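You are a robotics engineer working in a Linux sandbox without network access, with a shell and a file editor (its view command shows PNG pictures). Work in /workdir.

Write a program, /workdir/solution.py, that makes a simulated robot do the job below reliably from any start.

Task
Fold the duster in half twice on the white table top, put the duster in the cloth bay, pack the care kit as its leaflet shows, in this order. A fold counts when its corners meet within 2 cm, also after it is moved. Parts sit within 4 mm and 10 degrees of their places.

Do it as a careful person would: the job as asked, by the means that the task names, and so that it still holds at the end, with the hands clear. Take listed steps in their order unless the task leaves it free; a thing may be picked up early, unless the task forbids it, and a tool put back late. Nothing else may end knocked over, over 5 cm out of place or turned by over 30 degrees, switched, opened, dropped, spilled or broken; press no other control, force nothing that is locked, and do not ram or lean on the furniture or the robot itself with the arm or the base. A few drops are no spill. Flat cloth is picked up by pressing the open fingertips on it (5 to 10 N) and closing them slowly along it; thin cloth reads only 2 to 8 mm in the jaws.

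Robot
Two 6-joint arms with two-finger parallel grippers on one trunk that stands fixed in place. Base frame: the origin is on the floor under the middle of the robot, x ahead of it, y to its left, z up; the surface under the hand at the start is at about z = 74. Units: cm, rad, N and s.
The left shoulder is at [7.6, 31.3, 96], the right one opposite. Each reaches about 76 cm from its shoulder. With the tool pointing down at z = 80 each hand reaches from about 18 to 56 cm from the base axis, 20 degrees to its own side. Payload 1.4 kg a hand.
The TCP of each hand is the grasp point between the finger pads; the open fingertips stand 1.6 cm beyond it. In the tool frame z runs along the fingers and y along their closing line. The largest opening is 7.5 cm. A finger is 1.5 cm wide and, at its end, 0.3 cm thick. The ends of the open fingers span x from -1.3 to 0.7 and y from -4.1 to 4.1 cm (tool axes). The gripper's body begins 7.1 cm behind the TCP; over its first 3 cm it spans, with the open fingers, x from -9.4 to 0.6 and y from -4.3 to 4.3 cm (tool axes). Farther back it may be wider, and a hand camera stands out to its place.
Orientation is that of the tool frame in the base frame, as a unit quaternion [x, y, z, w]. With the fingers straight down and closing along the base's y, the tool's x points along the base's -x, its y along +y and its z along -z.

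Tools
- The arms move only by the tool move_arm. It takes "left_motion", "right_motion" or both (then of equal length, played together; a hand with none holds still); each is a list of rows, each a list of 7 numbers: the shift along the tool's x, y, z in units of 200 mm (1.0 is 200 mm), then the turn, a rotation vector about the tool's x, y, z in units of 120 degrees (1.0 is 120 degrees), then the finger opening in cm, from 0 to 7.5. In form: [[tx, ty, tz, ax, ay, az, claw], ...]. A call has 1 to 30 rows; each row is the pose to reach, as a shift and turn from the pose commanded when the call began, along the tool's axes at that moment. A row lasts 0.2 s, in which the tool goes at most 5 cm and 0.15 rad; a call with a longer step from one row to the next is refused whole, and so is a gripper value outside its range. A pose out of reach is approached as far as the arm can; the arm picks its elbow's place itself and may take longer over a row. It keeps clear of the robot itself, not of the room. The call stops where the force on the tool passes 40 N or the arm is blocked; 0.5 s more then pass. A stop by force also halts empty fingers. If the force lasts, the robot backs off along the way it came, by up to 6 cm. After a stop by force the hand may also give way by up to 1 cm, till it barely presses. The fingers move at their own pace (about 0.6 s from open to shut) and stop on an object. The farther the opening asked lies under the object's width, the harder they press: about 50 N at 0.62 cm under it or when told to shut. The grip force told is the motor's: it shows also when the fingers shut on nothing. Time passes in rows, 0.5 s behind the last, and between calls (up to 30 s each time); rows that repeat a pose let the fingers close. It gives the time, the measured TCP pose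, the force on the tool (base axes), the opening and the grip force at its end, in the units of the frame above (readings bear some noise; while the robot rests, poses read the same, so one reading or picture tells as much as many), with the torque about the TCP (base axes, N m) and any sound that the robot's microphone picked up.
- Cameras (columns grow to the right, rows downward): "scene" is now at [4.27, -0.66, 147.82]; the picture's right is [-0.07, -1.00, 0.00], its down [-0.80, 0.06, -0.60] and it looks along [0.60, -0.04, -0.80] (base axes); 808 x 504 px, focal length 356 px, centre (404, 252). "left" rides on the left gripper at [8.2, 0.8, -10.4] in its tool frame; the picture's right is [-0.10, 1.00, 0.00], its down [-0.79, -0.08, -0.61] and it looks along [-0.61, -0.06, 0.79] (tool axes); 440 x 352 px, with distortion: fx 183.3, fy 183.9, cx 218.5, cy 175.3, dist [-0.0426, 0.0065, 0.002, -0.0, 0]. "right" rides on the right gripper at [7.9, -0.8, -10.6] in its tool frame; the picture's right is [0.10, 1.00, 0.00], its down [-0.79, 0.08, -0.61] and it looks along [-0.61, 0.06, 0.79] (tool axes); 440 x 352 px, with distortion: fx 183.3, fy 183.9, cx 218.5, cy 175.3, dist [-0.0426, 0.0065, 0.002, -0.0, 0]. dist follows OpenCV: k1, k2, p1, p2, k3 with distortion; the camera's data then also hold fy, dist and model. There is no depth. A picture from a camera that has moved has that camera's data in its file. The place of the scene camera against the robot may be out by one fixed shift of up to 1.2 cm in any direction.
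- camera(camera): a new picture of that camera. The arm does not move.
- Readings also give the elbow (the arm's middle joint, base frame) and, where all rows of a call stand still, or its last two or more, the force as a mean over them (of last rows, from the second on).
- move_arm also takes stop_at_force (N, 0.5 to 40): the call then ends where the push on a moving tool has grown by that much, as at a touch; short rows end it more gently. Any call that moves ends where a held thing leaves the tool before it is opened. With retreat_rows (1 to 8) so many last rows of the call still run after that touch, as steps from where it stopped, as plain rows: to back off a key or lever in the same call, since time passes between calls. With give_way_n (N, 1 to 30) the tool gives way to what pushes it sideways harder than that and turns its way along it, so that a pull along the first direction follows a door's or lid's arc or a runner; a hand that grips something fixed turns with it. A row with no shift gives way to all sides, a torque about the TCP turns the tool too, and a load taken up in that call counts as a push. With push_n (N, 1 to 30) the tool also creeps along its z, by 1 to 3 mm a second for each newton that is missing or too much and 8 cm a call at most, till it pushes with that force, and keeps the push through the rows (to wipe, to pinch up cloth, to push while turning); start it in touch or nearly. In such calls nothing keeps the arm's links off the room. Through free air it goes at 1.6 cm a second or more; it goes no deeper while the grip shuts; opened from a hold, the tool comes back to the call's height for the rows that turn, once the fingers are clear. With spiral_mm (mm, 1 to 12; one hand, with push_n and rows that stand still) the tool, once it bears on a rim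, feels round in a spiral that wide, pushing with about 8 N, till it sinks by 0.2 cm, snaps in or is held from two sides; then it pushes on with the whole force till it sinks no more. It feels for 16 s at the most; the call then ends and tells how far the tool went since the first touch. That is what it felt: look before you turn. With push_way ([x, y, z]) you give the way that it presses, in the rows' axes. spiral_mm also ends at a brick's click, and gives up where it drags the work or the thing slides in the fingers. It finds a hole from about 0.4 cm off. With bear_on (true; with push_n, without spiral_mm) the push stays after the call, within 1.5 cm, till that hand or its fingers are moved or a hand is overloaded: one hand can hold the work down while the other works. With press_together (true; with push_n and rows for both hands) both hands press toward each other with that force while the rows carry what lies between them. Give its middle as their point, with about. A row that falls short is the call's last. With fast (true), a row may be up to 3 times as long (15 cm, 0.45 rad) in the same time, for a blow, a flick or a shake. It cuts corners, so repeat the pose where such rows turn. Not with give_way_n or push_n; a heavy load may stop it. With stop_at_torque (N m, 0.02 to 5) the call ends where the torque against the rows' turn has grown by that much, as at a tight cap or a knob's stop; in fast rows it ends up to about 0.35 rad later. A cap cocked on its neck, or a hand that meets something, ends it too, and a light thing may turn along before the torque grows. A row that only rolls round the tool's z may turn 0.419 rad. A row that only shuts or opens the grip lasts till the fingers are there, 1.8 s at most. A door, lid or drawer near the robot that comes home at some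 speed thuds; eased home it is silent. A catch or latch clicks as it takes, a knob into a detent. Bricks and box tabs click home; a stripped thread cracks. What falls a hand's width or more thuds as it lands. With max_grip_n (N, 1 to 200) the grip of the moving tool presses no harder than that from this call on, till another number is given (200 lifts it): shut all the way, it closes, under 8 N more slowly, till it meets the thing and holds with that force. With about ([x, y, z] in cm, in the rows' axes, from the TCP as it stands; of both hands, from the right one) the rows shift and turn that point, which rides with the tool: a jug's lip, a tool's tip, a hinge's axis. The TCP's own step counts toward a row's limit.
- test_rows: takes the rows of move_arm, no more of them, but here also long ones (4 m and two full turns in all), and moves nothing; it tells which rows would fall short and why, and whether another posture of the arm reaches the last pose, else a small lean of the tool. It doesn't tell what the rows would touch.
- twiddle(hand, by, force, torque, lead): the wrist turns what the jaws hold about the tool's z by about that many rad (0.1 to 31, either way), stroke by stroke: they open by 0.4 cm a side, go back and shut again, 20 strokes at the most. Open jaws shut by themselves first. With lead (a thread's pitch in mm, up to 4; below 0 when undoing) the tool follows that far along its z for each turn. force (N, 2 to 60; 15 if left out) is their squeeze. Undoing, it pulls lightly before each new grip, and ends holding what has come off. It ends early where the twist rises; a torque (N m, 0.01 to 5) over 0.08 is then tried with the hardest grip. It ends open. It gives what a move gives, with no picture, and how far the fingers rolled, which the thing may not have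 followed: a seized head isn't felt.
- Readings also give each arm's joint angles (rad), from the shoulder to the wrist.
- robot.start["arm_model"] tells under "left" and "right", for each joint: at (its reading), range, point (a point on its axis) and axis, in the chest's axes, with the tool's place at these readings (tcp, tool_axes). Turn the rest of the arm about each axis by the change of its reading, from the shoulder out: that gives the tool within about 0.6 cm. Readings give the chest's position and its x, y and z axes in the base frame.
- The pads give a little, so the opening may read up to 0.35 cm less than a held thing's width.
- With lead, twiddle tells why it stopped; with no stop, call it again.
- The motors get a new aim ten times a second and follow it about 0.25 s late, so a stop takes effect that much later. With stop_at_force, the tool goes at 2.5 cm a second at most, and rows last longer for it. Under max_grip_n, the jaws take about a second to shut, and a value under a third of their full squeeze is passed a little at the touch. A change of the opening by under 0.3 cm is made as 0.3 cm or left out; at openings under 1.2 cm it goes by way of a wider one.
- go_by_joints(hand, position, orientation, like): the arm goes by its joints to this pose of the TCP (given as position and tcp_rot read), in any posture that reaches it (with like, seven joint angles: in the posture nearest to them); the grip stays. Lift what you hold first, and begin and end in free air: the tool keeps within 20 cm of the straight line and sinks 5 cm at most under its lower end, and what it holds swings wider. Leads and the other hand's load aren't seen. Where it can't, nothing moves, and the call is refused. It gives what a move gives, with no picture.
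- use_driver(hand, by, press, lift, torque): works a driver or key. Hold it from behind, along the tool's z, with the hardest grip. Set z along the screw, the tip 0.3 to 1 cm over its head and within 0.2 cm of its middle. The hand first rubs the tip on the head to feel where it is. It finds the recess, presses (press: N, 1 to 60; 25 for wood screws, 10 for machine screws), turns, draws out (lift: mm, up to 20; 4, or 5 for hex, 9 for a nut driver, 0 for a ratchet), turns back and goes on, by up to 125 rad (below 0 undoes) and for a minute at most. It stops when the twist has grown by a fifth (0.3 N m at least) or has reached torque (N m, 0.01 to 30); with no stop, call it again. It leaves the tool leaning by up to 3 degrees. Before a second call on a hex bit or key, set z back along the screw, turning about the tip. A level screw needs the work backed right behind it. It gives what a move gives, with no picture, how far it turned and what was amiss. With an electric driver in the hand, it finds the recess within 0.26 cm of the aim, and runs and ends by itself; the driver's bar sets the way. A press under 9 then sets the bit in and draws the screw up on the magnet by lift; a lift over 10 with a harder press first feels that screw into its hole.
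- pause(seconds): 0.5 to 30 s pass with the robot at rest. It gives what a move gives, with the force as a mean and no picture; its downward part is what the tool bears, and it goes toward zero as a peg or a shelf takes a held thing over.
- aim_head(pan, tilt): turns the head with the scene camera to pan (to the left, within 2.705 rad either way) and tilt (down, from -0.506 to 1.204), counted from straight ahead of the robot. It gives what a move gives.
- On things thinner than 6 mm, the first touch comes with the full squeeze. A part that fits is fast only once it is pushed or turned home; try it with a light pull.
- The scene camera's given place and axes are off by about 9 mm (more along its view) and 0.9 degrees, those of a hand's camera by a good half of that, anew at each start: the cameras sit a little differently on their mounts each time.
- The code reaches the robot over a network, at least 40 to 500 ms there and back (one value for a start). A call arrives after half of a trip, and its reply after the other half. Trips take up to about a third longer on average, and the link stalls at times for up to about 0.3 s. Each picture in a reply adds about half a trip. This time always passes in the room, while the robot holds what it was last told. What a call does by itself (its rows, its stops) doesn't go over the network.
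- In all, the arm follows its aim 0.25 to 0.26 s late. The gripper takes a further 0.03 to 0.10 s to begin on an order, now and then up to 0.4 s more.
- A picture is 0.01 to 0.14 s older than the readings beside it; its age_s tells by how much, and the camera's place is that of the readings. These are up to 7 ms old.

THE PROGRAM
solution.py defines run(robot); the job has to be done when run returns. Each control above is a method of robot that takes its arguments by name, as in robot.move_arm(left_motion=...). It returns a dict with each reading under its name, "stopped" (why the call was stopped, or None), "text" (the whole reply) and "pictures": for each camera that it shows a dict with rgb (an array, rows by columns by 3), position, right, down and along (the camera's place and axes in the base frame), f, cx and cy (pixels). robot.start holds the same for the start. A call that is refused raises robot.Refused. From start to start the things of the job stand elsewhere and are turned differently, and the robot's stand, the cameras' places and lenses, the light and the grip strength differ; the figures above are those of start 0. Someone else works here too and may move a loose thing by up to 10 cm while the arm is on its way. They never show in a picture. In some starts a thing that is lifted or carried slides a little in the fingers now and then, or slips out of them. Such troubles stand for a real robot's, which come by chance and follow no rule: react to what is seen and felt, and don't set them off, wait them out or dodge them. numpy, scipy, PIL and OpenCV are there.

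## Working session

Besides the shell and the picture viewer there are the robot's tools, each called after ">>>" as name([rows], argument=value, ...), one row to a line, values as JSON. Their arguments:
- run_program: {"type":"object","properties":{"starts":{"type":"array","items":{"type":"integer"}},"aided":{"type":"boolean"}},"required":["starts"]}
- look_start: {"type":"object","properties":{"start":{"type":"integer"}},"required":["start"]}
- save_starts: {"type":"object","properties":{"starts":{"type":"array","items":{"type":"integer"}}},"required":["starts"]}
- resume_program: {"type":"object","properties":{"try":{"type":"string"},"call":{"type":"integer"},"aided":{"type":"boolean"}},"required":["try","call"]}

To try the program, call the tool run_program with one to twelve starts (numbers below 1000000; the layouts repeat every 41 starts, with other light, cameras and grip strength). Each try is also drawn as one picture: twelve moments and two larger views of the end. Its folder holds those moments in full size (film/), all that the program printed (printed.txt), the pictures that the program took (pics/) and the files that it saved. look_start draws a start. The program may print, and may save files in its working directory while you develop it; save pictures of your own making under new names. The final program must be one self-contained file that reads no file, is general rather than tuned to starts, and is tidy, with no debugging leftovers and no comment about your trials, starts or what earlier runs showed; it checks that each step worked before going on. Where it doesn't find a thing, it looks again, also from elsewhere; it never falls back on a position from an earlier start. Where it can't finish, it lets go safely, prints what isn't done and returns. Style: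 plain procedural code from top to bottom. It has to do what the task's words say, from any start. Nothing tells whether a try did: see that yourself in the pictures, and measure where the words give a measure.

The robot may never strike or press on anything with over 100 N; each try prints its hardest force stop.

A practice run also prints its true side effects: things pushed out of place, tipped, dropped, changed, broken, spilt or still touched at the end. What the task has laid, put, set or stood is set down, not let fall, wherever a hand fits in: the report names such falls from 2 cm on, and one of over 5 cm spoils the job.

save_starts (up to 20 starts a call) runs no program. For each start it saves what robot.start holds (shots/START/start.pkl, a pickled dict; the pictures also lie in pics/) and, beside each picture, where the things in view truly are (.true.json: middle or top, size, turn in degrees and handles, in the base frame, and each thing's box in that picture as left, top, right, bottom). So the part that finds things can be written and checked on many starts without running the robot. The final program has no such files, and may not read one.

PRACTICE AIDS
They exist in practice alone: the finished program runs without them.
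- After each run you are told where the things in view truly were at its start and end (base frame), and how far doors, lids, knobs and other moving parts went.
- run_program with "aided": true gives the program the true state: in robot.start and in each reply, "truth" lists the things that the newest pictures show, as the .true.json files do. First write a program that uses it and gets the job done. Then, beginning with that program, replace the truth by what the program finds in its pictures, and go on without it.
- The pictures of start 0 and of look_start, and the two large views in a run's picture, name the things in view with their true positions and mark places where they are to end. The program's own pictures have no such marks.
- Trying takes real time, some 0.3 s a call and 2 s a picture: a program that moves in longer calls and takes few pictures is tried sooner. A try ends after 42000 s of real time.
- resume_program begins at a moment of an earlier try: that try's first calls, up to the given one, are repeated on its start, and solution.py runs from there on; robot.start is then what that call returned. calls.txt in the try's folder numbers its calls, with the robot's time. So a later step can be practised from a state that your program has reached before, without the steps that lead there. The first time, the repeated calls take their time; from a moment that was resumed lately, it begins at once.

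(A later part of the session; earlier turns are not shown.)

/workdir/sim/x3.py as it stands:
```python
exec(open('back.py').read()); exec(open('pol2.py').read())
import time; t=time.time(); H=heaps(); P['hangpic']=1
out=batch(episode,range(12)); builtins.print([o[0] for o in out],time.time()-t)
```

```bash
cd /workdir/dev; sed -n 420,800p e_cloth.py
```

```text
    if holders:
        travel({hand: [raised(S["aim"][hand], min(0.0, TABLE_Z + level_at(tip_of(hand)[:2]) + 2 - tip_of(hand)[2]))]
                for hand in holders})
        let_go(*holders)
    withdraw()


# ---------------------------------------------------------------- spreading the duster

def hanging_stations(x):
    """Stations that lift the duster from where the hands hold it till it hangs free at x."""
    here = (tip_of("left") + tip_of("right"))[0] / 2 - S["zone"][0]
    return [(0.85 * here + 0.15 * x, 13), (0.4 * here + 0.6 * x, 25), (x, HANGS + 4)]


def lay_out(span, length=None):
    """Lifts the duster by both hands and lays it down going away from the robot, so that its lower end trails.
    If it is not known how long it hangs, the hands first draw it taut."""
    first, last = (max(21.0 - S["zone"][0], -7), (1.5, 1.6)) if length else (-4.0, (3, 2.2))
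    carry_cloth(abreast(hanging_stations(first), span))
    while span - norm(between_hands()) < 1.2 and span < 40 and not length:
        span += 2.5
        carry_cloth(abreast([(first, HANGS + 4)], span))
    if not length:
        span = norm(between_hands())
        length = HANGS - 6 * (span > 31)
    print("taut at", round(norm(between_hands()), 1), gap("left"), gap("right"))  # DEV
    # The lower end first only grazes the table, so that it trails and does not tuck under.
    graze = [(first, length + 0.8)] * 4 + [(5, length - 0.9), (9, length - 3)]
    carry_cloth(abreast(graze + [(length + last[0], last[1])], span), 2.0)
    S["trailing"] = S["zone"]


def edge_hold(hand, corner, way, pitch, top_only):
    """The plan for taking an edge at its corner. With both fingertips on the cloth it takes only the top layer."""
    return corner_hold(hand, corner, way, pitch, *((INSET + 0.6, 5.7, -0.5) if top_only else (INSET, DEEP)))


def by_edge(outline, corners):
    """Hangs the duster by the corners of an edge that faces the robot. If it lay open, it is then folded in half;
    else it is laid out again."""
    top_only, pitch = openness(outline) < 0.6, pitch_for(norm(corners["left"]["tip"] - corners["right"]["tip"]) - 2 * INSET)
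    holds = {hand: edge_hold(hand, corner, SIDE[hand], pitch, top_only) for hand, corner in corners.items()}
    if not fit_together(holds):
        return False
    top("edge", pts=[hold["spot"] for hold in holds.values()], outline=outline); print("EDGE", top_only)  # DEV
    if openness(outline) > 0.84: mark("edge%d" % _N[0])  # DEV
    seen = [hold["corner"] for hold in take_up(holds).values()]
    length, span = norm(seen[0]["tip"] - seen[1]["tip"]), norm(between_hands())
    whole = openness(outline) > 0.84 and length > CLOTH - 0.6 and not any(corner.get("blunt", True) for corner in seen)
    print("   edge %.2f span %.2f" % (length, span), whole, gap("left"), gap("right"))  # DEV
    if not (whole and max(map(gap, SIDE)) < TWO_LAYERS and first_fold(span + TAUT)):
        lay_out(span, HANGS - top_only)
        smooth_far_hem()
    return True


def smooth_far_hem():
    """Lets go of the hem by which the duster was laid out, and pats its corners flat."""
    held = (tip_of("left") + tip_of("right"))[:2] / 2
    slip_off(heading(0), min(5.0, S["table"][0] + 9 - held[0]))
    far = {hand: corner_in(look(hand), corner, 2.0) for hand, corner in end_corners(held + [HELD, 0], heading(0), CLOTH).items()}
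    print("SMOOTH", tr())  # DEV
    if any(far.values()):
        pat({hand: corner for hand, corner in far.items() if corner})


def turn_out(near, far, holds, mirrored):
    """The near hand takes a corner, the other one the edge beside it. They hang the duster and lay it out sideways,
    so that the corner's other edge comes to face the robot."""
    take_up(holds)
    side, span = SIDE[near], np.clip(norm(between_hands()), 17.0, 19.5)
    across, out = heading(-0.44 * side), heading(1.13 * side)
    inner = np.array([max(32.5, S["zone"][0] + 3), max(-10.0, S["table"][1] - 7) if near == "left" else 10.0])
    start, way = (inner - out * 2, out) if mirrored else (inner + out * (HANGS + 3), -out)

    def ways(stations):
        return {near: [holding(near, spot, height, tool(angle_of(across), 0.3)) for spot, height in stations],
                far: [holding(far, spot + span * across, max(height, 3.5), tool(bearing(far, spot + span * across)))
                      for spot, height in stations]}

    carry_cloth({hand: [raised(S["aim"][hand], 8.0)] for hand in SIDE})
    carry_cloth(ways([(start + 8 * way + [2, 0], HANGS + 6), (start, HANGS + 6)]))
    stations = ((0, HANGS + 1.5), (2, HANGS - 1), (HANGS + 1, 3.5), (HANGS + 4, 0.8))
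    carry_cloth(ways([(start + way * gone, height) for gone, height in stations]))
    let_go(*SIDE, wide=5.0)
    S["trailing"] = start


def by_corner(outline, corner, way):
    """Takes a square corner and the straight edge that leaves it this way round."""
    leg = leg_of(outline, corner, way, 0, 26)
    near, far = sorted(SIDE, key=lambda hand: SIDE[hand] * (leg[81] - corner["tip"])[1])
    at_corner = edge_hold(near, corner, way, 0.3, openness(outline) < 0.6)
    for k in (81, 89, 73, 95) if at_corner else ():
        spot = leg[k] + 3.0 * way * left_of(unit(leg[k + 8] - leg[k - 8]))
        holds = {near: at_corner, far: hold_at(far, spot, bearing(far, spot) + np.array([0, 0.5, -0.5, 1, -1]), 0.0)}
        if fit_together(holds):
            top("turn", pts=[hold["spot"] for hold in holds.values()], outline=outline); print("TURN", near, way)  # DEV
            turn_out(near, far, holds, way != SIDE[near])
            return True
    return False


def end_hold(hand, end, other):
    """The plan for pinching a point that sticks out, facing the other hand's point."""
    along = other - end["tip"]
    inward = unit(end["inward"] + 0.3 * unit(along))
    return hold_at(hand, end["tip"] + OFF_TIP * inward, [angle_of(inward + weight * unit(along)) for weight in (0.5, 2, 9)],
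                   pitch_for(norm(along) - 4))


def by_ends(outline, left, right):
    """Takes two points that stick out and lays the duster out between them."""
    holds = {"left": end_hold("left", left, right["tip"]), "right": end_hold("right", right, left["tip"])}
    if not fit_together(holds):
        return False
    top("ends", pts=[hold["spot"] for hold in holds.values()], outline=outline); print("ENDS")  # DEV
    take_up(holds)
    lay_out(max(norm(between_hands()) - 1, 15.0))
    let_go(*SIDE)
    return True


def by_point(outline, edge, inward):
    """One hand takes the top layer near the border and draws the duster across the zone. The other one takes the
    corner that trails, and both lay it out."""
    for hand in sorted(SIDE, key=lambda hand: norm(edge - BASE[hand][:2]) + 15 * SIDE[hand] * inward[1]):
        hold = hold_at(hand, edge + 4.2 * inward, angle_of(inward) + np.array([0, 0.5, -0.5, math.pi, 1, -1]), 0.1, 4.6)
        if hold:
            break
    else:
        return False
    top("trail", pts=[hold["spot"]], outline=outline); print("TRAIL")  # DEV
    take_up({hand: hold})
    carry_cloth({hand: trailing_way(hand)}, 3.5)
    other, held = other_hand(hand), tip_of(hand)[:2]
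    tail = max(corners_of(see_cloth("tail")), key=lambda end: norm(end["tip"] - held), default=None)
    hold = tail and norm(tail["tip"] - held) > 18 and end_hold(other, tail, held)
    if hold and gap(hand) < 0.45:
        take_up({other: hold})
        lay_out(max(norm(between_hands()) - 1, 15.0))
        let_go(*SIDE)
    else:
        let_go(hand)
        S["trailing"] = tail["tip"] if tail else S["zone"]
    return True


def ways_to_spread(outline):
    """What the duster might be taken by: (merit, the step, its arguments)."""
    corners, middle, is_open, found = corners_of(outline), outline.mean(0), openness(outline) > 0.33, []
    for first in corners:
        from_tail, flaw = norm(first["tip"] - S["trailing"]), min(first["flaw"], 1.5)
        found.append((8 + 25 * (not is_open) + 0.5 * norm(first["tip"] - middle) - 0.2 * from_tail - 2 * flaw, by_point,
                      (first["tip"], unit(first["inward"] + unit(middle - first["tip"])))))
        for way in (1, -1):
            rough = line_of(leg_of(outline, first, way, 1, 21))[2]
            if flaw < 1 and rough < 0.55 and is_open:
                found.append((39 - 8 * flaw - 0.3 * from_tail - 10 * rough, by_corner, (first, way)))
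        for second in corners:
            between, along = first["tip"] - second["tip"], (second["index"] - first["index"]) % len(outline) * SPACING
            length, flaws = norm(between), (flaw, min(second["flaw"], 1.5))
            if unit(between)[1] > 0.5 and length > 17:
                merit = min(length, 28) - 4 * sum(flaws) - 0.3 * (first["tip"] + second["tip"] - 2 * middle)[0]
                found.append((merit - 10 * (along > length + 8 and openness(outline) > 0.6), by_ends, (first, second)))
                if max(flaws) < 1.1 and 24.5 < length < CLOTH + 1.4 and 21 < along < length + 1.5 and openness(outline) > 0.45:
                    merit = 65 if length > CLOTH - 1.2 else 40
                    found.append((merit - sum(flaws), by_edge, ({"left": first, "right": second},)))
    for k in range(0, len(outline), 16):
        found.append((0.0, by_point, (outline[k - 4], left_of(unit(outline[k] - outline[k - 8])))))
    return found


def spread_more(outline, chance):
    """Makes the most promising step towards a duster that hangs by one hem; chance varies the choice."""
    def rank(way):
        return chance * S["dice"].normal() - way[0] + 15 * (way[1] is not by_corner and way[1].__name__ == S["last step"])

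    for _, step, arguments in sorted(ways_to_spread(outline), key=rank):
        if step(outline, *arguments):
            S["last step"] = step.__name__
            return
    raise Failed("the duster lies out of reach")


# ---------------------------------------------------------------- folding

# How far short of the far end, and how high, the hands pass as they lay half of the duster down and turn back over it.
FOLDING = [(1, HANGS - 0.9), (5, 23), (10.5, 20), (15, 17.3), (18.3, 14.5), (16, 11), (13, 9.2), (9.5, 6.3, 0.3 * TRAIL)]


def end_corners(end, outward, width):
    """By hand, the corners of an end of this width as they should be."""
    along = left_of(outward) * np.sign(outward[0])
    return {hand: {"tip": end + side * width / 2 * along, "inward": unit(-outward - side * along), "legs": 7.0}
            for hand, side in SIDE.items()}


def open_along(way, steps):
    """Lets go of what was laid down going this way. The fingers on that side keep their place while the others open;
    each step gives the opening, and how far the hands have gone on and up."""
    start, frames = {hand: S["aim"][hand] for hand in SIDE}, []
    for opening, ahead, up in steps:
        frames.append({})
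        for hand, (p, R) in start.items():
            tip = placed(TIP, (p, R)) + R[:, 1] * np.sign(R[:2, 1] @ -way) * opening / 2 + at(way * ahead, up)
            frames[-1][hand] = (*holding(hand, tip[:2], tip[2] - S["felt table"][hand], R), opening)
    play(frames)


def slip_off(way, reach=5.0):
    """The upper fingers open, then the lower ones slide out from under the hem."""
    steps = [(opening, 0, 0) for opening in (0.7, 1.4, 2.0, 2.0)] + [(2.0, ahead, 0) for ahead in np.arange(0.7, reach, 0.7)]
    open_along(way, steps + [(2.0, reach + 0.3, 1.0), (2.0, reach + 0.3, 3.5)])


def lay_on(far, span):
    """Lays the hem that the hands hold on the far corners. Gives these as last seen."""
    ahead = -left_of(unit(far["left"]["tip"] - far["right"]["tip"]))
    for stations in ([(HELD + 3.0, 3.1, TRAIL)] * 2, [(HELD + 0.8, 1.6, TRAIL)] + [(HELD, 1.1, TRAIL)] * 2):
        ends = {hand: corner["tip"] + (S["aim"][hand][0] - S["pose"][hand][0])[:2] * [0, 1] for hand, corner in far.items()}
        carry_cloth(facing((ends["left"] + ends["right"]) / 2, ahead, span, stations), 1.2)
        if len(stations) == 2:
            far = {hand: corner_in(look(hand), dict(corner, legs=4.75), 1.5, CLOTH_Z + 0.2) or corner for hand, corner in far.items()}
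    for hand in SIDE: keep(look(hand), "down"); print("DOWN", hand, "tip-far", (tip_of(hand)[:2] - far[hand]["tip"]) @ np.array([ahead, left_of(ahead)]).T, tr() and [(np.array(c) + at(gauge(), 0) - tip_of(hand)).round(1).tolist() for c in tr()[0] if norm(c - tip_of(hand)) < 7])  # DEV
    slip_off(ahead)
    return far, ahead


def pat(corners):
    """A pinch leaves a corner curled. The shut fingertips brush these corners outwards and hold them flat."""
    def poses(inside, height):
        return {hand: holding(hand, corner["tip"] + inside * corner["inward"], levels[hand] + height, tool(-0.5 * SIDE[hand]))
                for hand, corner in corners.items()}

    def run_through(stations, step):
        play(rows_through([{hand: (*pose, 0.0) for hand, pose in poses(*station).items()} for station in stations], step))

    levels = {hand: level_at(corner["tip"]) for hand, corner in corners.items()}
    S["grip"].update({hand: 0.0 for hand in corners})
    travel({hand: [pose] for hand, pose in poses(5.5, 4.0).items()})
    run_through([(5.5, 1.2)] + [(5.5, -0.4)] * 3, 1.0)
    levels = {hand: tip_of(hand)[2] - S["felt table"][hand] for hand in corners}
    print("   pat levels", levels, [S["last"][hand + "_ft_force"] for hand in corners])  # DEV
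    run_through([(5.5, 0.9), (5.5, 0.7), (0.8, 0.6)], 0.7)
    patted("swept", corners)  # DEV
    run_through([(0.8, 1.5), (2.5, 4.0)], 1.5)
    corners = {hand: corner_in(look(hand), corner, 3.0, CLOTH_Z + level_at(corner["tip"])) or corner for hand, corner in corners.items()}
    run_through([(1.3, 2.5)] + [(0.8, -0.6)] * 15, 1.0)
    patted("held", corners)  # DEV
    run_through([(0.8, 1.0), (1.5, 4.0)], 1.5)
    patted("free", corners)  # DEV


def first_fold(span):
    """With a hem in the hands: hangs the duster, lays its lower half down towards the robot and the hem on its far
    end. Tells whether that end came to lie flat; if not, the hands still hold the duster."""
    end = np.array([max(43.0, S["zone"][0] + 14.5), max(0.5, S["zone"][1])])
    carry_cloth(abreast(hanging_stations(end[0] + 8 - S["zone"][0]), span))
    carry_cloth(facing(end, heading(0), span, [(-8, HANGS + 2)] + [(-8, HANGS + 0.8)] * 4 + FOLDING), 1.5)
    far = {hand: corner_in(look(hand), corner, 4.0) for hand, corner in end_corners(end, heading(0), CLOTH).items()}
    between = all(far.values()) and far["left"]["tip"] - far["right"]["tip"]
    print("FAR", between, norm(between), tr())  # DEV
    if abs(norm(between) - CLOTH - 0.3) > 1.3 or min(corner["fit"] for corner in far.values()) < 0.72:
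        return False
    far, ahead = lay_on(far, span)
    S["folds"] = 1
    for hand in SIDE: keep(look(hand), "laid" + hand)  # DEV
    print("LAID", strip_err(ahead))  # DEV
    pat(far)
    S["askew"] = not layers_meet(far, 1.8, 1.9)
    return True


def unfold(outline):
    """Takes the top layer of a first fold that has gone wrong and lays the duster out again."""
    middle, angle, length, width = rectangle_of(outline)
    ahead = heading(angle + math.pi / 2)
    holds = {hand: corner_hold(hand, corner, -SIDE[hand], pitch_for(length - 5), 2.5, 6.6, -2.0)
             for hand, corner in end_corners(middle + ahead * width / 2, ahead, length).items()}
    print("UNFOLD")  # DEV
    if fit_together(holds):
        take_up(holds)
        lay_out(norm(between_hands()), HANGS - 2.2)
        smooth_far_hem()


def turn_strip(outline):
    """Presses both hands on the duster that is folded once and turns it on the table till it points ahead."""
    middle, first, _, _ = rectangle_of(outline)
    goal, frames = np.array([max(49.0, S["zone"][0] + 17), S["zone"][1] + 1]), []
    for share in [0] * 5 + list(np.linspace(0, 1, 20)) + [1] * 2:
        angle, centre = first * (1 - share), middle + share * (goal - middle)
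        frames.append({hand: holding(hand, centre - side * 9 * heading(angle), 0.5, rot([-0.3 * side * math.cos(angle), 0, 0])
                                     @ tool(angle + 0.455 - 0.925 * side)) for hand, side in SIDE.items()})
    S["grip"].update({hand: 0.0 for hand in SIDE})
    approach({hand: raised(pose, 4.0) for hand, pose in frames[0].items()})
    if play(rows_through([{hand: (*raised(pose, up), 0.0) for hand, pose in frames[0].items()} for up in (1.5, 0.3, 0.3)], 2.0)):
        press([{hand: (p - at(give_of(hand, (p, R)), 0) * min(k / 4, 1), R, 0.0) for hand, (p, R) in frame.items()}
               for k, frame in enumerate(frames)], 4)
    travel({hand: [(S["aim"][hand][0] + [0, side, 3.0], S["aim"][hand][1])] for hand, side in SIDE.items()}, 2.0)


def at_hem(ahead, trail, pitch):
    return rot(at(left_of(ahead) * trail, 0)) @ tool(angle_of(ahead) - math.pi / 2, pitch)


def at_crease(ahead, trail, yaw):
    return rot(at(left_of(ahead) * trail, 0)) @ rot(at(0.45 * ahead, 0)) @ tool(angle_of(ahead) + yaw)


def take_both_layers(corners, ahead):
    """Takes the near end of the strip. A scoop would leave the lower of the two loose corners lying. So the right hand
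    lifts the crease, and the left one slides a finger under both hems beside the corners that still lie."""
    def crease_up(share):
        spot = crease + share ** 2 * (3.0 * ahead + 3.8 * along)
        return holding("right", spot, 8.4 * share, at_crease(ahead, 0.4 * share ** 2, 0.0), ahead)

    def under_hem(depth, height, opening=6.0):
        R = at_hem(ahead, -0.6, 0.6)
        lower_tip = at(corner["tip"] + depth * ahead - 3.7 * along, TABLE_Z + height) + behind
        return lower_tip + R[:, 1] * np.sign(R[:2, 1] @ ahead) * opening / 2 - R @ TIP, R, float(opening)

    along, corner, behind = left_of(ahead), dict(corners["left"], legs=4.75), np.zeros(3)
    hold = corner_hold("right", corners["right"], 1, 0.12, 2.7, 2.4)
    if hold is None:
        raise LostHold
    take_up({"right": hold}, layers=2)
    crease, S["grip"]["left"] = tip_of("right")[:2], 6.0
    carry_cloth({"right": [crease_up(0.35)]}, 1.0)
    approach({"left": under_hem(-1.5, 4.0)[:2]})
    corner = corner_in(look("left"), corner, 2.0, CLOTH_Z + 0.1) or dict(corner, tip=corner["tip"] - 0.6 * along)
    play(rows_through([{"left": under_hem(-1.5, height), "right": (*crease_up(share), 0.0)}
                       for share, height in ((0.6, 3.0), (0.8, 2.0), (1, 2.0), (1, 2.0))], 1.0))
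    behind = np.clip(S["aim"]["left"][0] - S["pose"]["left"][0], -1.5, 1.5)
    print("behind", behind); show("ready", ahead)  # DEV
    play(rows_through([{"left": under_hem(depth, 1.1)} for depth in (-0.7, 1.6, 1.6)], 0.8))
    show("in", ahead)  # DEV
    for height in (1.1, 1.6):
        if play([{"left": under_hem(1.6, height, opening)} for opening in (*np.arange(gap("left"), 0.6, -0.4), 0, 0, 0)]):
            break
    show("shut", ahead)  # DEV
    if not all(map(has_cloth, SIDE)):
        play(rows_through([{"left": under_hem(-3, 4.0, 3.0)}], 0.5))
        travel({"right": [crease_up(share) for share in (0.8, 0.6, 0.4, 0.15)]}, 1.0)
        raise LostHold


def with_strip(corner, span, stations):
    """The ways of the hands that hold the strip's end, through stations: how far short of this far left corner, how
    high, and how much the fingers trail. The twist of the crease in the right hand takes up some cloth."""
    ahead = heading(angle_of(corner["inward"]) + 0.75 * math.pi)
    left = corner["tip"] - 4.2 * left_of(ahead)
    right = left - span * left_of(ahead)
    return {"left": [holding("left", left - short * ahead, height, at_hem(ahead, trail, 0.3), ahead)
                     for short, height, trail in stations],
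            "right": [holding("right", right - short * ahead, 0.85 * height, at_crease(ahead, max(trail, 0.4), -1.1), ahead)
                      for short, height, trail in stations]}


def second_fold(outline):
    """Folds the strip into a square: takes its near end, draws the strip into reach, and lays that end on the far one."""
    middle, angle, length, width = rectangle_of(outline)
    ahead = heading(angle)
    corners = end_corners(middle - ahead * length / 2, -ahead, width)
    set_layers(ahead); S["P0"] = corners["left"]["tip"]; print("START", layers(ahead))  # DEV
    take_both_layers(corners, ahead)
    S["askew"], span = True, norm(tip_of("left") - tip_of("right")) + TAUT
    drawn = max(42.0, S["zone"][0] + 14) - corners["left"]["tip"][0]
    far = {"tip": corners["left"]["tip"] + drawn * ahead, "inward": heading(angle - 0.75 * math.pi), "legs": 4.75}
    carry_cloth(with_strip(far, span, [(drawn - 4, 6.5, -0.2), (13, 12.5, 0), (18.5, 15.8, 0)]), 1.5)
    for reach, stations in ((7.0, [(16, 11.8, 0), (12, 10.2, 0.1), (8.5, 7.6, 0.35)]), (2.5, [(4.7, 4.2, TRAIL)] * 2),
                            (1.5, [(2.8, 2.4, TRAIL)] + [(2.6, 1.4, TRAIL)] * 2)):
        show("lay", ahead)  # DEV
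        seen = corner_in(look("left"), far, reach, CLOTH_Z + 0.3)
        far = seen or far
        behind = (S["aim"]["left"][0] - S["pose"]["left"][0])[:2] * [0, 1]
        carry_cloth(with_strip(dict(far, tip=far["tip"] + behind), span, stations), 1.3)
    show("down", ahead)  # DEV
    ahead = heading(angle_of(far["inward"]) + 0.75 * math.pi)
```

```bash
cd /workdir/dev; sed -n 800,1300p e_cloth.py; cat f_run.py; cat l2.py; cat x3.py
```

```text
    ahead = heading(angle_of(far["inward"]) + 0.75 * math.pi)
    open_along(ahead, [(0.8, 0.4, 0), (1.6, 1, 0), (2.4, 1.6, 0), (3.2, 2.2, 0.2), (4, 3, 0.6), (4, 3.5, 1.6), (4, 3.8, 3), (4, 3.8, 4)])
    S["folds"], S["open corner"] = 2, angle_of(-far["inward"])
    keep(look("left"), "Lreleased"); print("RELEASED", layers(ahead))  # DEV
    withdraw(["right"])
    pat({"left": corner_in(look("left"), far, 2.0, CLOTH_Z + 0.3) or far})
    keep(look("left"), "Lpatted"); print("PATTED", layers(ahead))  # DEV
    S["askew"] = not layers_meet({"left": far}, 1.9, 1.8)


# ---------------------------------------------------------------- putting the duster in the bay

def diagonal_of(outline):
    """The middle of the folded duster, and the way from there to its open corner."""
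    middle, angle, length, width = rectangle_of(outline)
    S["open corner"] += wrap(angle + math.pi / 4 - S["open corner"], math.pi / 2)
    out = heading(S["open corner"])
    return middle, out * (width + length) / math.sqrt(8)


def stow(outline):
    """Scoops up the corner where both creases meet, which holds all layers alike, and tows the duster into the bay."""
    middle, diagonal = diagonal_of(outline)
    inward, depth = unit(diagonal), 5.0
    hold = hold_at("right", middle - diagonal + inward * (depth - OUTSIDE) / 2,
                   angle_of(inward) - math.pi / 2 + np.array([0, 0.2, -0.2, 0.4]), 0.1, depth + OUTSIDE,
                   {"tip": middle - diagonal, "inward": inward})
    if hold is None:
        raise LostHold
    pose = take_up({"right": hold}, 8, 4)["right"]["pose"]
    watch("right", "got"); print("GOT", layers(heading(S["open corner"] - math.pi / 4)))  # DEV
    here, bay = tip_of("right")[:2], placed(np.array([BAY_X, 0, 0]), S["caddy"])[:2]
    way = heading(angle_of(S["caddy"][1][:, 0]) - 0.87)
    swing = wrap(angle_of(way) - angle_of(-diagonal))
    approach = np.maximum(bay - 25 * way, [28, -math.inf])
    stations = [(here - 2 * unit(diagonal), 3, 0), (0.6 * here + 0.4 * approach, 3, 0.6), (approach, 3.5, 1)]
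    stations += [(bay + way * gone, height, 1) for gone, height in ((-19, 6), (-14, 7), (-9, 6.5), (-1.5, 5.2))]
    carry_cloth({"right": [holding("right", spot, height, rot([0, 0, swing * share]) @ pose[1])
                           for spot, height, share in stations]}, 1.5)
    watch("right", "wall"); print("WALL", layers(heading(angle_of(-way) - math.pi / 4)))  # DEV
    carry_cloth({"right": [holding("right", bay + way * gone, height, rot([0, 0, swing]) @ pose[1])
                           for gone, height in ((2, 3.2), (5.5, 1.6))]}, 1.2)
    R = S["aim"]["right"][1]
    play([{"right": (*holding("right", bay + way * (5.5 + opening / 2), 1.6, R), opening)} for opening in (0.6, 1.2, 1.8, 2.4, 3.0, 3.0)])
    travel({"right": [(S["aim"]["right"][0] - R[:, 2] * 5, R), raised(S["aim"]["right"], 8.0)]}, 2.0)
    S["folds"], S["open corner"] = 3, angle_of(-way)


def corner_views(corners):
    """Close pictures of these corners, from outside and from so low down that the edges of the layers show."""
    poses = {}
    for hand, corner in corners.items():
        spot = corner["tip"] + 6.5 * corner["inward"]
        yaw = bearing(hand, spot) + np.clip(wrap(angle_of(corner["inward"]) - bearing(hand, spot)), -1.7, 1.7)
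        poses[hand] = holding(hand, spot, 2.4 + 8 * level_at(spot), tool(yaw, 0.62 - 0.5 * level_at(spot)))
        S["grip"][hand] = OPEN
    if all(norm(pose[0] - S["aim"][hand][0]) < 12 for hand, pose in poses.items()):
        travel({hand: [raised(pose, 1.5), pose, pose] for hand, pose in poses.items()})
    else:
        approach(poses)
    return {hand: look(hand) for hand in corners}


def top_corner(view, corner, z):
    """The corner of the top layer: the nearest point to the outline's corner that can be reached from well inside
    without crossing the dark line of an edge."""
    legs = np.array([heading(angle_of(corner["inward"]) + side * math.pi / 4) for side in (1, -1)])
    spots = corner["tip"] + np.dstack(np.meshgrid(*[np.arange(-2, 7.5, 0.05)] * 2)) @ legs
    pixels = project(view, np.dstack([spots, np.full(spots.shape[:2], z)]))
    light = np.log(np.float32(view["rgb"] @ [0.55, 0.35, 0.1]) + 6)
    contrast = sample(np.abs(cv2.GaussianBlur(light, (0, 0), 0.9) - cv2.GaussianBlur(light, (0, 0), 2.2)), pixels)
    marks = cv2.morphologyEx(np.uint8(contrast > max(0.027, 4 * np.median(contrast))), cv2.MORPH_CLOSE, np.ones((3, 3)))
    _, labels, sizes, _ = cv2.connectedComponentsWithStats(marks)
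    lines = marks * (sizes[:, 2:4].max(1) > 24)[labels]
    smooth = cv2.erode(np.uint8(sample(cloth_mask(view, True), pixels, 0) > lines), np.ones((25, 25)))
    labels = cv2.connectedComponents(smooth)[1]
    inner = labels[140:, 140:]
    if not inner.any():
        return spots[-1, -1]
    layer = spots[cv2.dilate(np.uint8(labels == np.bincount(inner[inner > 0]).argmax()), np.ones((35, 35))) > 0]
    return layer[np.linalg.norm(layer - corner["tip"], axis=1).argmin()]


def layers_meet(corners, short, over=math.inf):
    """Whether at these corners the top layer ends less than short from the outline's corner, and less than over
    from where the corner is given."""
    views, meet = corner_views(corners), True
    for hand, corner in corners.items():
        z = CLOTH_Z + 0.2 + level_at(corner["tip"] + 5 * corner["inward"])
        seen = corner_in(views[hand], dict(corner, legs=6.0), 3.0, z)
        tip = seen and top_corner(views[hand], seen, z)
        meet &= bool(seen and norm(tip - seen["tip"]) < short and norm(tip - corner["tip"]) < over)
        checked(hand, views[hand], corners, seen, tip)  # DEV
    meet = oracle(meet)  # DEV
    return meet


def open_corner(outline):
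    middle, diagonal = diagonal_of(outline)
    return {"tip": middle + diagonal, "inward": -unit(diagonal)}


def is_strip(outline):
    _, _, length, width = rectangle_of(outline)
    print("is_strip", width, length, area_of(outline) / (width * length))  # DEV
    return 13.9 < width < 15.7 and 28 < length < 31.5 and area_of(outline) > 0.9 * width * length


def is_square(outline):
    _, _, length, width = rectangle_of(outline)
    print("is_square", width, length, area_of(outline) / (width * length))  # DEV
    return 13.5 < width and length < 16.3 and area_of(outline) > 0.84 * width * length


def is_in_bay(outline):
    return np.abs(in_caddy_frame(outline) - [BAY_X, 0]).max() < BAY_HALF + 0.6


# ---------------------------------------------------------------- the cloth's place

def choose_zone():
    """The middle of the near end of the patch of table on which the duster is spread."""
    x, y = S["table"]
    S["zone"] = np.array([max(25.0, x - 33), max(y + 1.5, -1.5)])
    S["felt table"] = {hand: TABLE_Z for hand in SIDE}


def in_zone(spots, extra=0.0):
    x, y = (spots - S["zone"]).T
    return (x < 40 + extra) & (y < 26 + extra)


def note_duster(outline):
    (x, y), sizes, angle = cv2.minAreaRect(np.float32(outline))
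    S["duster"] = ((np.array([x, y, TABLE_Z]), rot([0, 0, math.radians(angle)])), np.append(sizes, 4.4) / 2, False)


def clear_zone():
    """Stands the parts that are in the duster's way farther to the left."""
    for _ in range(16):
        check_parts()
        extra = {name: 5.0 if name == "bottle" else PARTS[name]["size"][0] / 2 - 1 for name in S["parts"]}
        names = [name for name, pose in S["parts"].items() if in_zone(pose[0][:2], extra[name])]
        names.sort(key=lambda name: (name != "bottle", norm(S["parts"][name][0][:2] - BASE["left"][:2])))
        if not any(shift_part("left", name, S["zone"] + [8, 40], lambda spots: ~in_zone(spots, extra[name] + 1.5))
                   for name in names):
            print("zone left with", names)  # DEV
            break
        park("left")


# ---------------------------------------------------------------- the job

CLOTH_STEPS = 90


def start_again(outline):
    """Forgets the folds that have gone wrong, and notes a place where the duster has a free corner."""
    middle, angle, length, width = rectangle_of(outline)
    print("REJECTED", S["folds"], dists())  # DEV
    if S["folds"] == 1:
        S["trailing"] = middle + left_of(heading(angle)) * width / 2 - heading(angle) * length / 2
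    else:
        S["trailing"] = open_corner(outline)["tip"]
    was_strip = S["folds"] == 1 and abs(angle) > 1.1 and length > 27 and width < 18
    S.update(folds=0, chance=0.0)
    if was_strip:
        unfold(outline)


def work_on_duster(outline, losses):
    """Makes the next step with the duster as it lies. Tells whether it lies folded in the bay."""
    folds, (middle, angle, _, _) = S["folds"] * (losses < 4 and not S["askew"]), rectangle_of(outline)
    if folds == 3 and is_in_bay(outline) and is_square(outline) and layers_meet({"right": open_corner(outline)}, 2.0):
        return True
    if folds == 2 and is_square(outline):
        stow(outline)
    elif folds == 1 and is_strip(outline):
        (turn_strip if abs(angle) > 0.2 or middle[0] < 47 else second_fold)(outline)
    elif S["folds"]:
        start_again(outline)
    else:
        S["chance"] += 0.5
        spread_more(outline, S["chance"] + 4 * losses)
    return False


def fold_and_stow():
    """Works on the duster, looking at it before each step, till it lies folded in the bay."""
    S.update({"dice": np.random.default_rng(0), "folds": 0, "askew": False, "chance": 0.0, "last step": "", "trailing": S["zone"]})
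    losses = 0
    for _ in range(CLOTH_STEPS):
        try:
            withdraw()
            outline = see_cloth("loop")
            note_duster(outline)
            each_round(outline)  # DEV
            if work_on_duster(outline, losses):
                S["duster"] = None
                return
            losses = 0
        except LostHold:
            lost()  # DEV
            lay_aside()
            losses += 1
    raise Failed("the duster does not lie folded in the cloth bay")


def get_ready():
    """Finds everything and makes room for the work."""
    survey_things(calibrate())
    S["caddy's first y"] = S["caddy"][0][1]
    choose_zone()
    park(*SIDE)
    note_duster(see_cloth())
    bring_pockets_in_reach()
    park(*SIDE)


def put_caddy_back():
    slide_caddy_sideways(S["caddy's first y"])


def free_hands():
    """After a step that could not be finished: lowers what a hand still holds till it rests, lets go and withdraws."""
    note(S["robot"].pause(seconds=0.5))
    resync(*SIDE)
    for hand in SIDE:
        if S["grip"][hand] < 0.5 and gap(hand) > 0.07:
            straight(hand, at(S["aim"][hand][0], TABLE_Z + 3), step=0.5, stop_at_force=6)
            set_grip([hand], [min(gap(hand) + 2, OPEN)] * 4)
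            straight(hand, *raised(S["aim"][hand], 8.0))
    park(*SIDE)


def attempt(what, step, *arguments):
    """Makes a step of the job. If it fails, frees the hands and says so. Tells whether it is done."""
    try:
        step(*arguments)
        return True
    except (Failed, S["robot"].Refused) as reason:
        print(f"Not done: {what} ({reason}).")
        free_hands()
        return False


def run(robot):
    begin(robot)
    if not attempt("the whole job", get_ready):
        return
    attempt("making room for the duster", clear_zone)
    attempt("folding the duster and putting it in the cloth bay", fold_and_stow)
    for name in 2 * list(PARTS):
        if name not in S["packed"]:
            attempt(f"packing the part '{name}'", pack, name)
    attempt("putting the caddy back", put_caddy_back)
    park(*SIDE)
    print("In the cloth bay:", "the folded duster." if S["duster"] is None else "nothing.", "Packed:", ", ".join(S["packed"]))

def lost():
    import traceback, sys
    print('LOST', gap('left'), gap('right'), [f.name for f in traceback.extract_tb(sys.exc_info()[2])][1:])

def each_round(outline):
    pickle.dump((outline, tr(), gauge()), open('o%03d.pkl' % _N[0], 'wb'))
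    _, angle, _, _ = rectangle_of(outline)
    if S['last']['time'] > S.setdefault('limit', S['last']['time'] + LIMIT) + 300 * (S['folds'] > 0 and not S['askew']): raise Failed('time')
    if S['folds'] == 1 and abs(angle) <= 0.2: print('TURNED', strip_err(heading(angle + math.pi / 2))); mark('turned%d' % _N[0])
    if S['folds'] == 2: mark('packet%d' % _N[0]); print('PACKET')
    if S['folds'] == 3: mark('bay%d' % _N[0]); q = in_caddy_frame(outline) - [BAY_X, 0]; print('INBAY', is_in_bay(outline), q.min(0), q.max(0))

def checked(hand, view, corners, seen, tip):
    S['far'] = corners
    if S['folds'] == 1: S.pop('layers', None)
    sample_view(view, 'chk%d%s' % (S['folds'], hand), heading(S.get('open corner', 0) - math.pi / 4))
    print('MEASURE', S['folds'], hand, seen and '%.1f %.1f' % (norm(tip - seen['tip']), norm(tip - corners[hand]['tip'])))

def oracle(meet):
    if S['folds'] == 1: print('FOLDED', strip_err(heading(0)), meet)
    print('VERDICT', S['folds'], meet, dists())
    return meet

LIMIT = 850

def run(robot):
    resume(robot, '165_start1', 'turned45'); resync('left', 'right')
    turn_strip(see_cloth('a')); withdraw()
    try:
        second_fold(see_cloth('b'))
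        withdraw(); o = see_cloth('packet'); is_square(o); note_duster(o); mark('packet'); stow(o)
        withdraw(); o = see_cloth('bay'); print(is_in_bay(o), is_square(o), layers_meet({"right": open_corner(o)}, 2.0))
    except LostHold:
        lost()
```

```bash
cd /workdir/dev; cat a_core.py
```

```text
"""Folds the duster twice, puts it in the cloth bay and packs the care kit."""
import math
import re

import cv2
import numpy as np
from scipy.optimize import linear_sum_assignment
from scipy.spatial import cKDTree
from scipy.spatial.transform import Rotation

# Lengths are in cm and angles in rad. Poses are (position, axes) in the base frame, corrected by the calibration.
TABLE_Z = 74.0
OPEN = 7.5
UP = np.array([0.0, 0.0, 1.0])
SIDE = {"left": 1.0, "right": -1.0}
TIP = np.array([0.0, 0.0, 1.6])
FINGERS_DOWN = np.diag([-1.0, 1.0, -1.0])

# The arms' build: a yaw joint on a column, three pitch joints, a side joint and a roll joint.
# The columns stand on a plate, given by its front left top corner.
BASE = {"left": np.array([6.0, 30.0, 96.0]), "right": np.array([6.0, -30.0, 96.0])}
PLATE = np.array([16.3, 46.0, 86.0])
WRIST_IN_TOOL = np.array([-4.4, 0.0, -16.64])
UPPER, FORE, WRIST_LINK, SHOULDER_OUT, FORE_BEND = 26.4, 25.22, 7.39, 2.0, 0.2404
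LOW = np.array([-2.58, -1.53, 0.55, -1.535, -1.535, -2.059])
HIGH = np.array([2.58, 2.05, 3.054, 1.535, 1.535, 2.059])

S = {}


class Failed(Exception):
    """A step could not be done."""


# ---------------------------------------------------------------- geometry

def rot(v):
    return cv2.Rodrigues(np.array(v, float))[0]


def rotvec(m):
    return Rotation.from_matrix(m).as_rotvec()


def norm(v):
    return float(np.linalg.norm(v))


def unit(v):
    v = np.asarray(v, float)
    return v / (np.linalg.norm(v, axis=-1, keepdims=True) + 1e-12)


def wrap(angle, period=2 * math.pi):
    return (angle + period / 2) % period - period / 2


def at(xy, z):
    return np.array([xy[0], xy[1], z], float)


def heading(angle):
    return np.array([math.cos(angle), math.sin(angle)])


def angle_of(v):
    return math.atan2(v[1], v[0])


def left_of(v):
    return np.array([-v[1], v[0]])


def chain(a, b):
    return a[0] + a[1] @ b[0], a[1] @ b[1]


def inverse(a):
    return -a[1].T @ a[0], a[1].T


def raised(pose, height):
    return pose[0] + UP * height, pose[1]


def turned(pose, angle):
    return pose[0], pose[1] @ rot([0, 0, angle])


def nudged(pose, change):
    return pose[0] + change[:3], rot(change[3:6]) @ pose[1]


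def robust_fit(errors, x, spread, scales):
    """Finds the x near zero (within about spread) that makes most of the errors small; scales narrow down."""
    x, spread = np.array(x, float), np.asarray(spread, float)
    for scale in scales:
        error = errors(x)
        slope = np.stack([(errors(x + 1e-5 * step) - error) / 1e-5 for step in np.eye(len(x))], 1)
        change = np.zeros(len(x))
        for _ in range(6):
            weighted = slope.T / (scale ** 2 + (error + slope @ change) ** 2)
            change = -np.linalg.solve(weighted @ slope + np.diag(spread ** -2), weighted @ error + x / spread ** 2)
        x += change
    return x


# ---------------------------------------------------------------- the arms' kinematics

def tool(yaw=0.0, pitch=0.0, roll=0.0):
    """Fingers down, then leaning towards the heading yaw by pitch; they close across that heading."""
    return rot([0, 0, yaw]) @ rot([0, -pitch, 0]) @ rot([roll, 0, 0]) @ FINGERS_DOWN


def bearing(hand, p):
    return angle_of(np.asarray(p, float)[:2] - BASE[hand][:2])


def wrist_axes(angles):
    return rot([0, angles[0] - math.pi, 0]) @ rot([angles[1], 0, 0]) @ FINGERS_DOWN @ rot([0, 0, angles[2]])


def wrist_angles(hand, p, R):
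    local = rot([0, 0, -bearing(hand, p + R @ WRIST_IN_TOOL)]) @ R
    z = local[:, 2]
    link = unit([z[0], 0, z[2]])
    x = np.array([link[2], 0, -link[0]])
    return np.array([math.atan2(link[0], link[2]) % (2 * math.pi), math.asin(np.clip(z[1], -1, 1)),
                     math.atan2(np.cross(x, local[:, 0]) @ z, x @ local[:, 0])])


def wrist_pose(hand, p, angles):
    local = wrist_axes(angles)
    across = -(local @ WRIST_IN_TOOL)[1] / max(norm((p - BASE[hand])[:2]), 1e-6)
    return rot([0, 0, bearing(hand, p) - math.asin(np.clip(across, -1, 1))]) @ local


def joints_for(hand, p, R):
    w = p + R @ WRIST_IN_TOOL - BASE[hand]
    aim, side, roll = wrist_angles(hand, p, R)
    out = norm(w[:2]) - WRIST_LINK * math.sin(aim) - SHOULDER_OUT
    high = w[2] - WRIST_LINK * math.cos(aim)
    bend = math.acos(np.clip((out ** 2 + high ** 2 - UPPER ** 2 - FORE ** 2) / (2 * UPPER * FORE), -1, 1))
    shoulder = math.atan2(out, high) - math.atan2(FORE * math.sin(bend), UPPER + FORE * math.cos(bend))
    elbow = bend + FORE_BEND
    return np.array([angle_of(w), shoulder, elbow, wrap(aim - shoulder - elbow), side, roll])


def pose_for(hand, q):
    links = ((UPPER, q[1]), (FORE, q[1] + q[2] - FORE_BEND), (WRIST_LINK, q[1] + q[2] + q[3]))
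    wrist = [SHOULDER_OUT + sum(size * math.sin(a) for size, a in links), 0,
             sum(size * math.cos(a) for size, a in links)]
    turn = rot([0, 0, q[0]])
    R = turn @ wrist_axes([q[1] + q[2] + q[3], q[4], q[5]])
    return BASE[hand] + turn @ wrist - R @ WRIST_IN_TOOL, R


def true_pose(hand, read):
    """Where the tool really is when the motors read this pose."""
    fix = S["fix"][hand]
    return chain(chain(fix["base"], pose_for(hand, joints_for(hand, *read) + fix["joints"])), fix["tool"])


def motor_joints(hand, p, R):
    fix = S["fix"][hand]
    return joints_for(hand, *chain(chain(inverse(fix["base"]), (p, R)), inverse(fix["tool"]))) - fix["joints"]


def margin(hand, p, R, joints=slice(6)):
    """How far the nearest joint is from its limit at this pose; below zero it is out of reach."""
    q = motor_joints(hand, p, R)
    return float(np.minimum(q - LOW, HIGH - q)[joints].min())


# ---------------------------------------------------------------- moving

def note(reply):
    S["last"] = reply
    for hand in SIDE:
        S["read"][hand] = (np.array(reply[hand + "_position"], float),
                           Rotation.from_quat(reply[hand + "_tcp_rot"]).as_matrix())
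        S["pose"][hand] = true_pose(hand, S["read"][hand])
    return reply


def resync(*hands):
    """Takes the pose that a hand has reached as the one commanded."""
    for hand in hands:
        S["sent"][hand], S["aim"][hand] = S["read"][hand], S["pose"][hand]


def other_hand(hand):
    return "left" if hand == "right" else "right"


def gap(hand):
    return S["last"][hand + "_finger_gap"]


def row_of(step, opening):
    return [float(v) for v in (*step[0] / 20, *rotvec(step[1]) / math.radians(120), opening)]


def play(frames, **options):
    """Runs rows given as {hand: (position, axes, opening)}; tells whether all of them ran in full."""
    frames = rows_through(frames, 14.0 if options.get("fast") else 4.6)
    for first in range(0, len(frames), 30):
        chunk = frames[first:first + 30]
        motions, sent = {}, {}
        for hand in chunk[0]:
            motions[hand + "_motion"] = []
            for p, R, opening in (frame[hand] for frame in chunk):
                sent[hand] = pose_for(hand, motor_joints(hand, p, R))
                motions[hand + "_motion"].append(row_of(chain(inverse(S["sent"][hand]), sent[hand]), opening))
        reply = note(S["robot"].move_arm(**motions, **options))
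        whole = not reply["stopped"] and "hand out of reach" not in reply["text"]
        for hand, (p, R, opening) in chunk[-1].items():
            S["grip"][hand], S["sent"][hand], S["aim"][hand] = opening, sent[hand], (p, R)
            if not whole or "push_n" in options or norm(p - S["pose"][hand][0]) > 6:
                resync(hand)
        if not whole:
            print("   PLAY", reply["stopped"], [l for l in reply["text"].split("\n") if "out of reach" in l])  # DEV
            return False
    return True


def rows_through(frames, step=4.6):
    """Fills in rows between frames so that no hand passes the limits of a row."""
    last = {hand: S["aim"][hand] for hand in frames[0]}
    rows = []
    for frame in frames:
        turns = {hand: rotvec(last[hand][1].T @ frame[hand][1]) for hand in frame}
        count = max(1, *(math.ceil(max(norm(frame[hand][0] - last[hand][0]) / step, norm(turns[hand]) / 0.135))
                         for hand in frame))
        for share in np.arange(1, count + 1) / count:
            rows.append({hand: (last[hand][0] + (p - last[hand][0]) * share,
                                last[hand][1] @ rot(turns[hand] * share), opening)
                         for hand, (p, _, opening) in frame.items()})
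        last = {hand: frame[hand][:2] for hand in frame}
    return rows


def reachable_pose(hand, p, angles):
    """The pose with these wrist angles, the fingers leaning outwards as much as the reach needs."""
    for lean in np.arange(0, 1.5, 0.015):
        R = wrist_pose(hand, p, angles - [lean, 0, 0])
        if margin(hand, p, R, slice(1, 4)) > 0.04:
            return R
    return wrist_pose(hand, p, angles)


def frames_along(ways, step=4.0):
    """Frames that take each hand through its list of (position, axes); the hands pass their way points together."""
    last = {hand: (S["aim"][hand][0], wrist_angles(hand, *S["aim"][hand])) for hand in ways}
    frames = []
    for goals in zip(*ways.values()):
        goals = {hand: (p, wrist_angles(hand, p, R)) for hand, (p, R) in zip(ways, goals)}
        count = max(1, *(math.ceil(max(norm(p - last[hand][0]) / step, np.abs(a - last[hand][1]).max() / 0.115))
                         for hand, (p, a) in goals.items()))
        for share in np.arange(1, count + 1) / count:
            frame = {}
            for hand, (p, angles) in goals.items():
                p0, angles0 = last[hand]
                between = p0 + (p - p0) * share
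                frame[hand] = (between, reachable_pose(hand, between, angles0 + (angles - angles0) * share),
                               S["grip"][hand])
            frames.append(frame)
        last = goals
    return frames


def travel(ways, step=4.0, **options):
    return play(frames_along(ways, step), **options)


def accepted(ways):
    """Asks the robot whether the hands could take their ways, from the second pose on, without meeting the robot itself."""
    motions = {hand + "_motion": [row_of(chain(inverse(S["sent"][hand]), pose_for(hand, motor_joints(hand, *pose))),
                                         S["grip"][hand]) for pose in way] for hand, way in ways.items()}
    for rows in motions.values():
        for before, row in zip(rows, rows[1:]):
            if math.dist(before[3:6], row[3:6]) > 1.5:
                row[3:6] = (row[3:6] - 3 * unit(row[3:6])).tolist()
    short = " ".join(re.findall(r"fall short: row ([\d, ]+)", S["robot"].test_rows(**motions)["text"]))
    return all(row == "1" for row in re.findall(r"\d+", short))


def has_room(hand, pose, spare=0.7):
    """Whether the hand keeps clear of the robot's own body at this pose, with some room to spare."""
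    p, R = pose
    if p[0] > 33 or p[2] > 98 and abs(p[1]) > 50:
        return True
    half_rolled = turned((p + [10, 0, 8], R), -0.6 * wrist_angles(hand, p, R)[2])
    return accepted({hand: [half_rolled, (p + [6, 0, 6], R), (p + [0, 0, 3], R), (p - [spare, 0, 0], R)]})


def with_room(hand, pose):
    """The same pose, moved as far ahead as it takes to clear the robot's own body."""
    return next(moved for moved in ((pose[0] + [ahead, 0, 0], pose[1]) for ahead in range(0, 32, 2))
                if has_room(hand, moved))


def straight(hand, p, R=None, step=3.0, rest=0, **options):
    """Moves in a straight line without changing the lean for the sake of reach."""
    frame = {hand: (np.asarray(p, float), S["aim"][hand][1] if R is None else R, S["grip"][hand])}
    return play(rows_through([frame], step) + [frame] * rest, **options)


def set_grip(hands, openings, **options):
    return play([{hand: (*S["aim"][hand], opening) for hand in hands} for opening in openings], **options)


def park(*hands):
    """Lifts the hands and takes them to the sides, out of the scene camera's way."""
    ways = {}
    for hand in hands:
        p, R = S["aim"][hand]
        rest = (np.array([22.0, 52.0 * SIDE[hand], 100.0]), tool(0.9 * SIDE[hand], 0.1))
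        if norm(p - rest[0]) > 3:
            up = with_room(hand, (at(p, max(p[2], 94.0)), R))
            ways[hand] = [up, (np.array([max(up[0][0], 30.0), up[0][1], up[0][2]]), R) if abs(p[1]) < 44 else up, rest]
    if ways and not travel(ways):
        for hand, way in ways.items():
            if not travel({hand: [(S["aim"][hand][0] + [6, 0, 3], S["aim"][hand][1]), way[-1]]}):
                regain_posture(hand, way[-1])


def regain_posture(hand, pose):
    """Takes an arm that is stuck, as with its elbow bent the wrong way, to this pose by its joints."""
    q = motor_joints(hand, *pose)
    p, R = pose_for(hand, q)
    try:
        note(S["robot"].go_by_joints(hand=hand, position=p.tolist(), like=np.insert(q, 2, 0.0).tolist(),
                                     orientation=Rotation.from_matrix(R).as_quat().tolist()))
    except S["robot"].Refused as refusal:
        print("The arm cannot be moved by its joints:", refusal)
    resync(hand)


# ---------------------------------------------------------------- cameras

def camera_of(shot):
    axes = np.array([shot["right"], shot["down"], shot["along"]], float).T
    return {"pose": (np.array(shot["position"], float), Rotation.from_matrix(axes).as_matrix()),
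            "f": np.array([shot["f"], shot.get("fy", shot["f"])], float),
            "c": np.array([shot["cx"], shot["cy"]], float),
            "dist": np.array(shot.get("dist", np.zeros(5)), float), "rgb": np.asarray(shot["rgb"], np.uint8)}


def raw_picture(name):
    reply = S["robot"].camera(camera=name)
    S["truth"] = {t["name"]: t for t in reply.get("truth", [])}  # DEV
    return dict(camera_of(reply["pictures"][name]), name=name, gap=gap(name) if name in SIDE else None)


def calibrated(cam):
    """The same picture with the camera's true pose; of a hand's camera also with the tool's pose at that moment."""
    fix = S["fix"][cam["name"]]
    if cam["name"] == "scene":
        return dict(cam, pose=nudged(cam["pose"], fix))
    held_at = true_pose(cam["name"], chain(cam["pose"], inverse(fix["told mount"])))
    return dict(cam, pose=chain(held_at, fix["mount"]), tool=held_at)


def picture(name):
    return calibrated(raw_picture(name))


def distort(xy, k):
    x, y = xy[..., 0], xy[..., 1]
    r2 = np.minimum(x * x + y * y, 3.5)
    radial = 1 + r2 * (k[0] + r2 * (k[1] + r2 * k[4]))
    return np.stack([x * radial + 2 * k[2] * x * y + k[3] * (r2 + 2 * x * x),
                     y * radial + k[2] * (r2 + 2 * y * y) + 2 * k[3] * x * y], -1)


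def project(cam, points):
    q = (np.asarray(points, float) - cam["pose"][0]) @ cam["pose"][1]
    return distort(q[..., :2] / np.maximum(q[..., 2:], 0.01), cam["dist"]) * cam["f"] + cam["c"]


def sights(cam, pixels):
    """The unit rays through these pixels in the camera's own axes."""
    seen = (np.asarray(pixels, float) - cam["c"]) / cam["f"]
    xy = seen.copy()
    for _ in range(8):
        xy += seen - distort(xy, cam["dist"])
    return unit(np.concatenate([xy, np.ones_like(xy[..., :1])], -1))


def on_plane(cam, pixels, z):
    p, R = cam["pose"]
    rays = sights(cam, pixels) @ R.T
    return p + rays * ((z - p[2]) / np.minimum(rays[..., 2], -1e-3))[..., None]


def sample(image, pixels, outside=None):
    """The image's values at these pixels; beyond its border outside, or else the border's."""
    pixels = np.clip(pixels, -1e4, 1e4).astype(np.float32)
    flat = pixels.reshape(-1, 2)
    padded = np.zeros((-(-len(flat) // 256) * 256, 2), np.float32)
    padded[:len(flat)] = flat
    border = cv2.BORDER_REPLICATE if outside is None else cv2.BORDER_CONSTANT
    values = cv2.remap(image, padded.reshape(-1, 256, 2), None, cv2.INTER_LINEAR, borderMode=border,
                       borderValue=[outside or 0] * 4)
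    return values.reshape(-1, *image.shape[2:])[:len(flat)].reshape(pixels.shape[:-1] + image.shape[2:])
```

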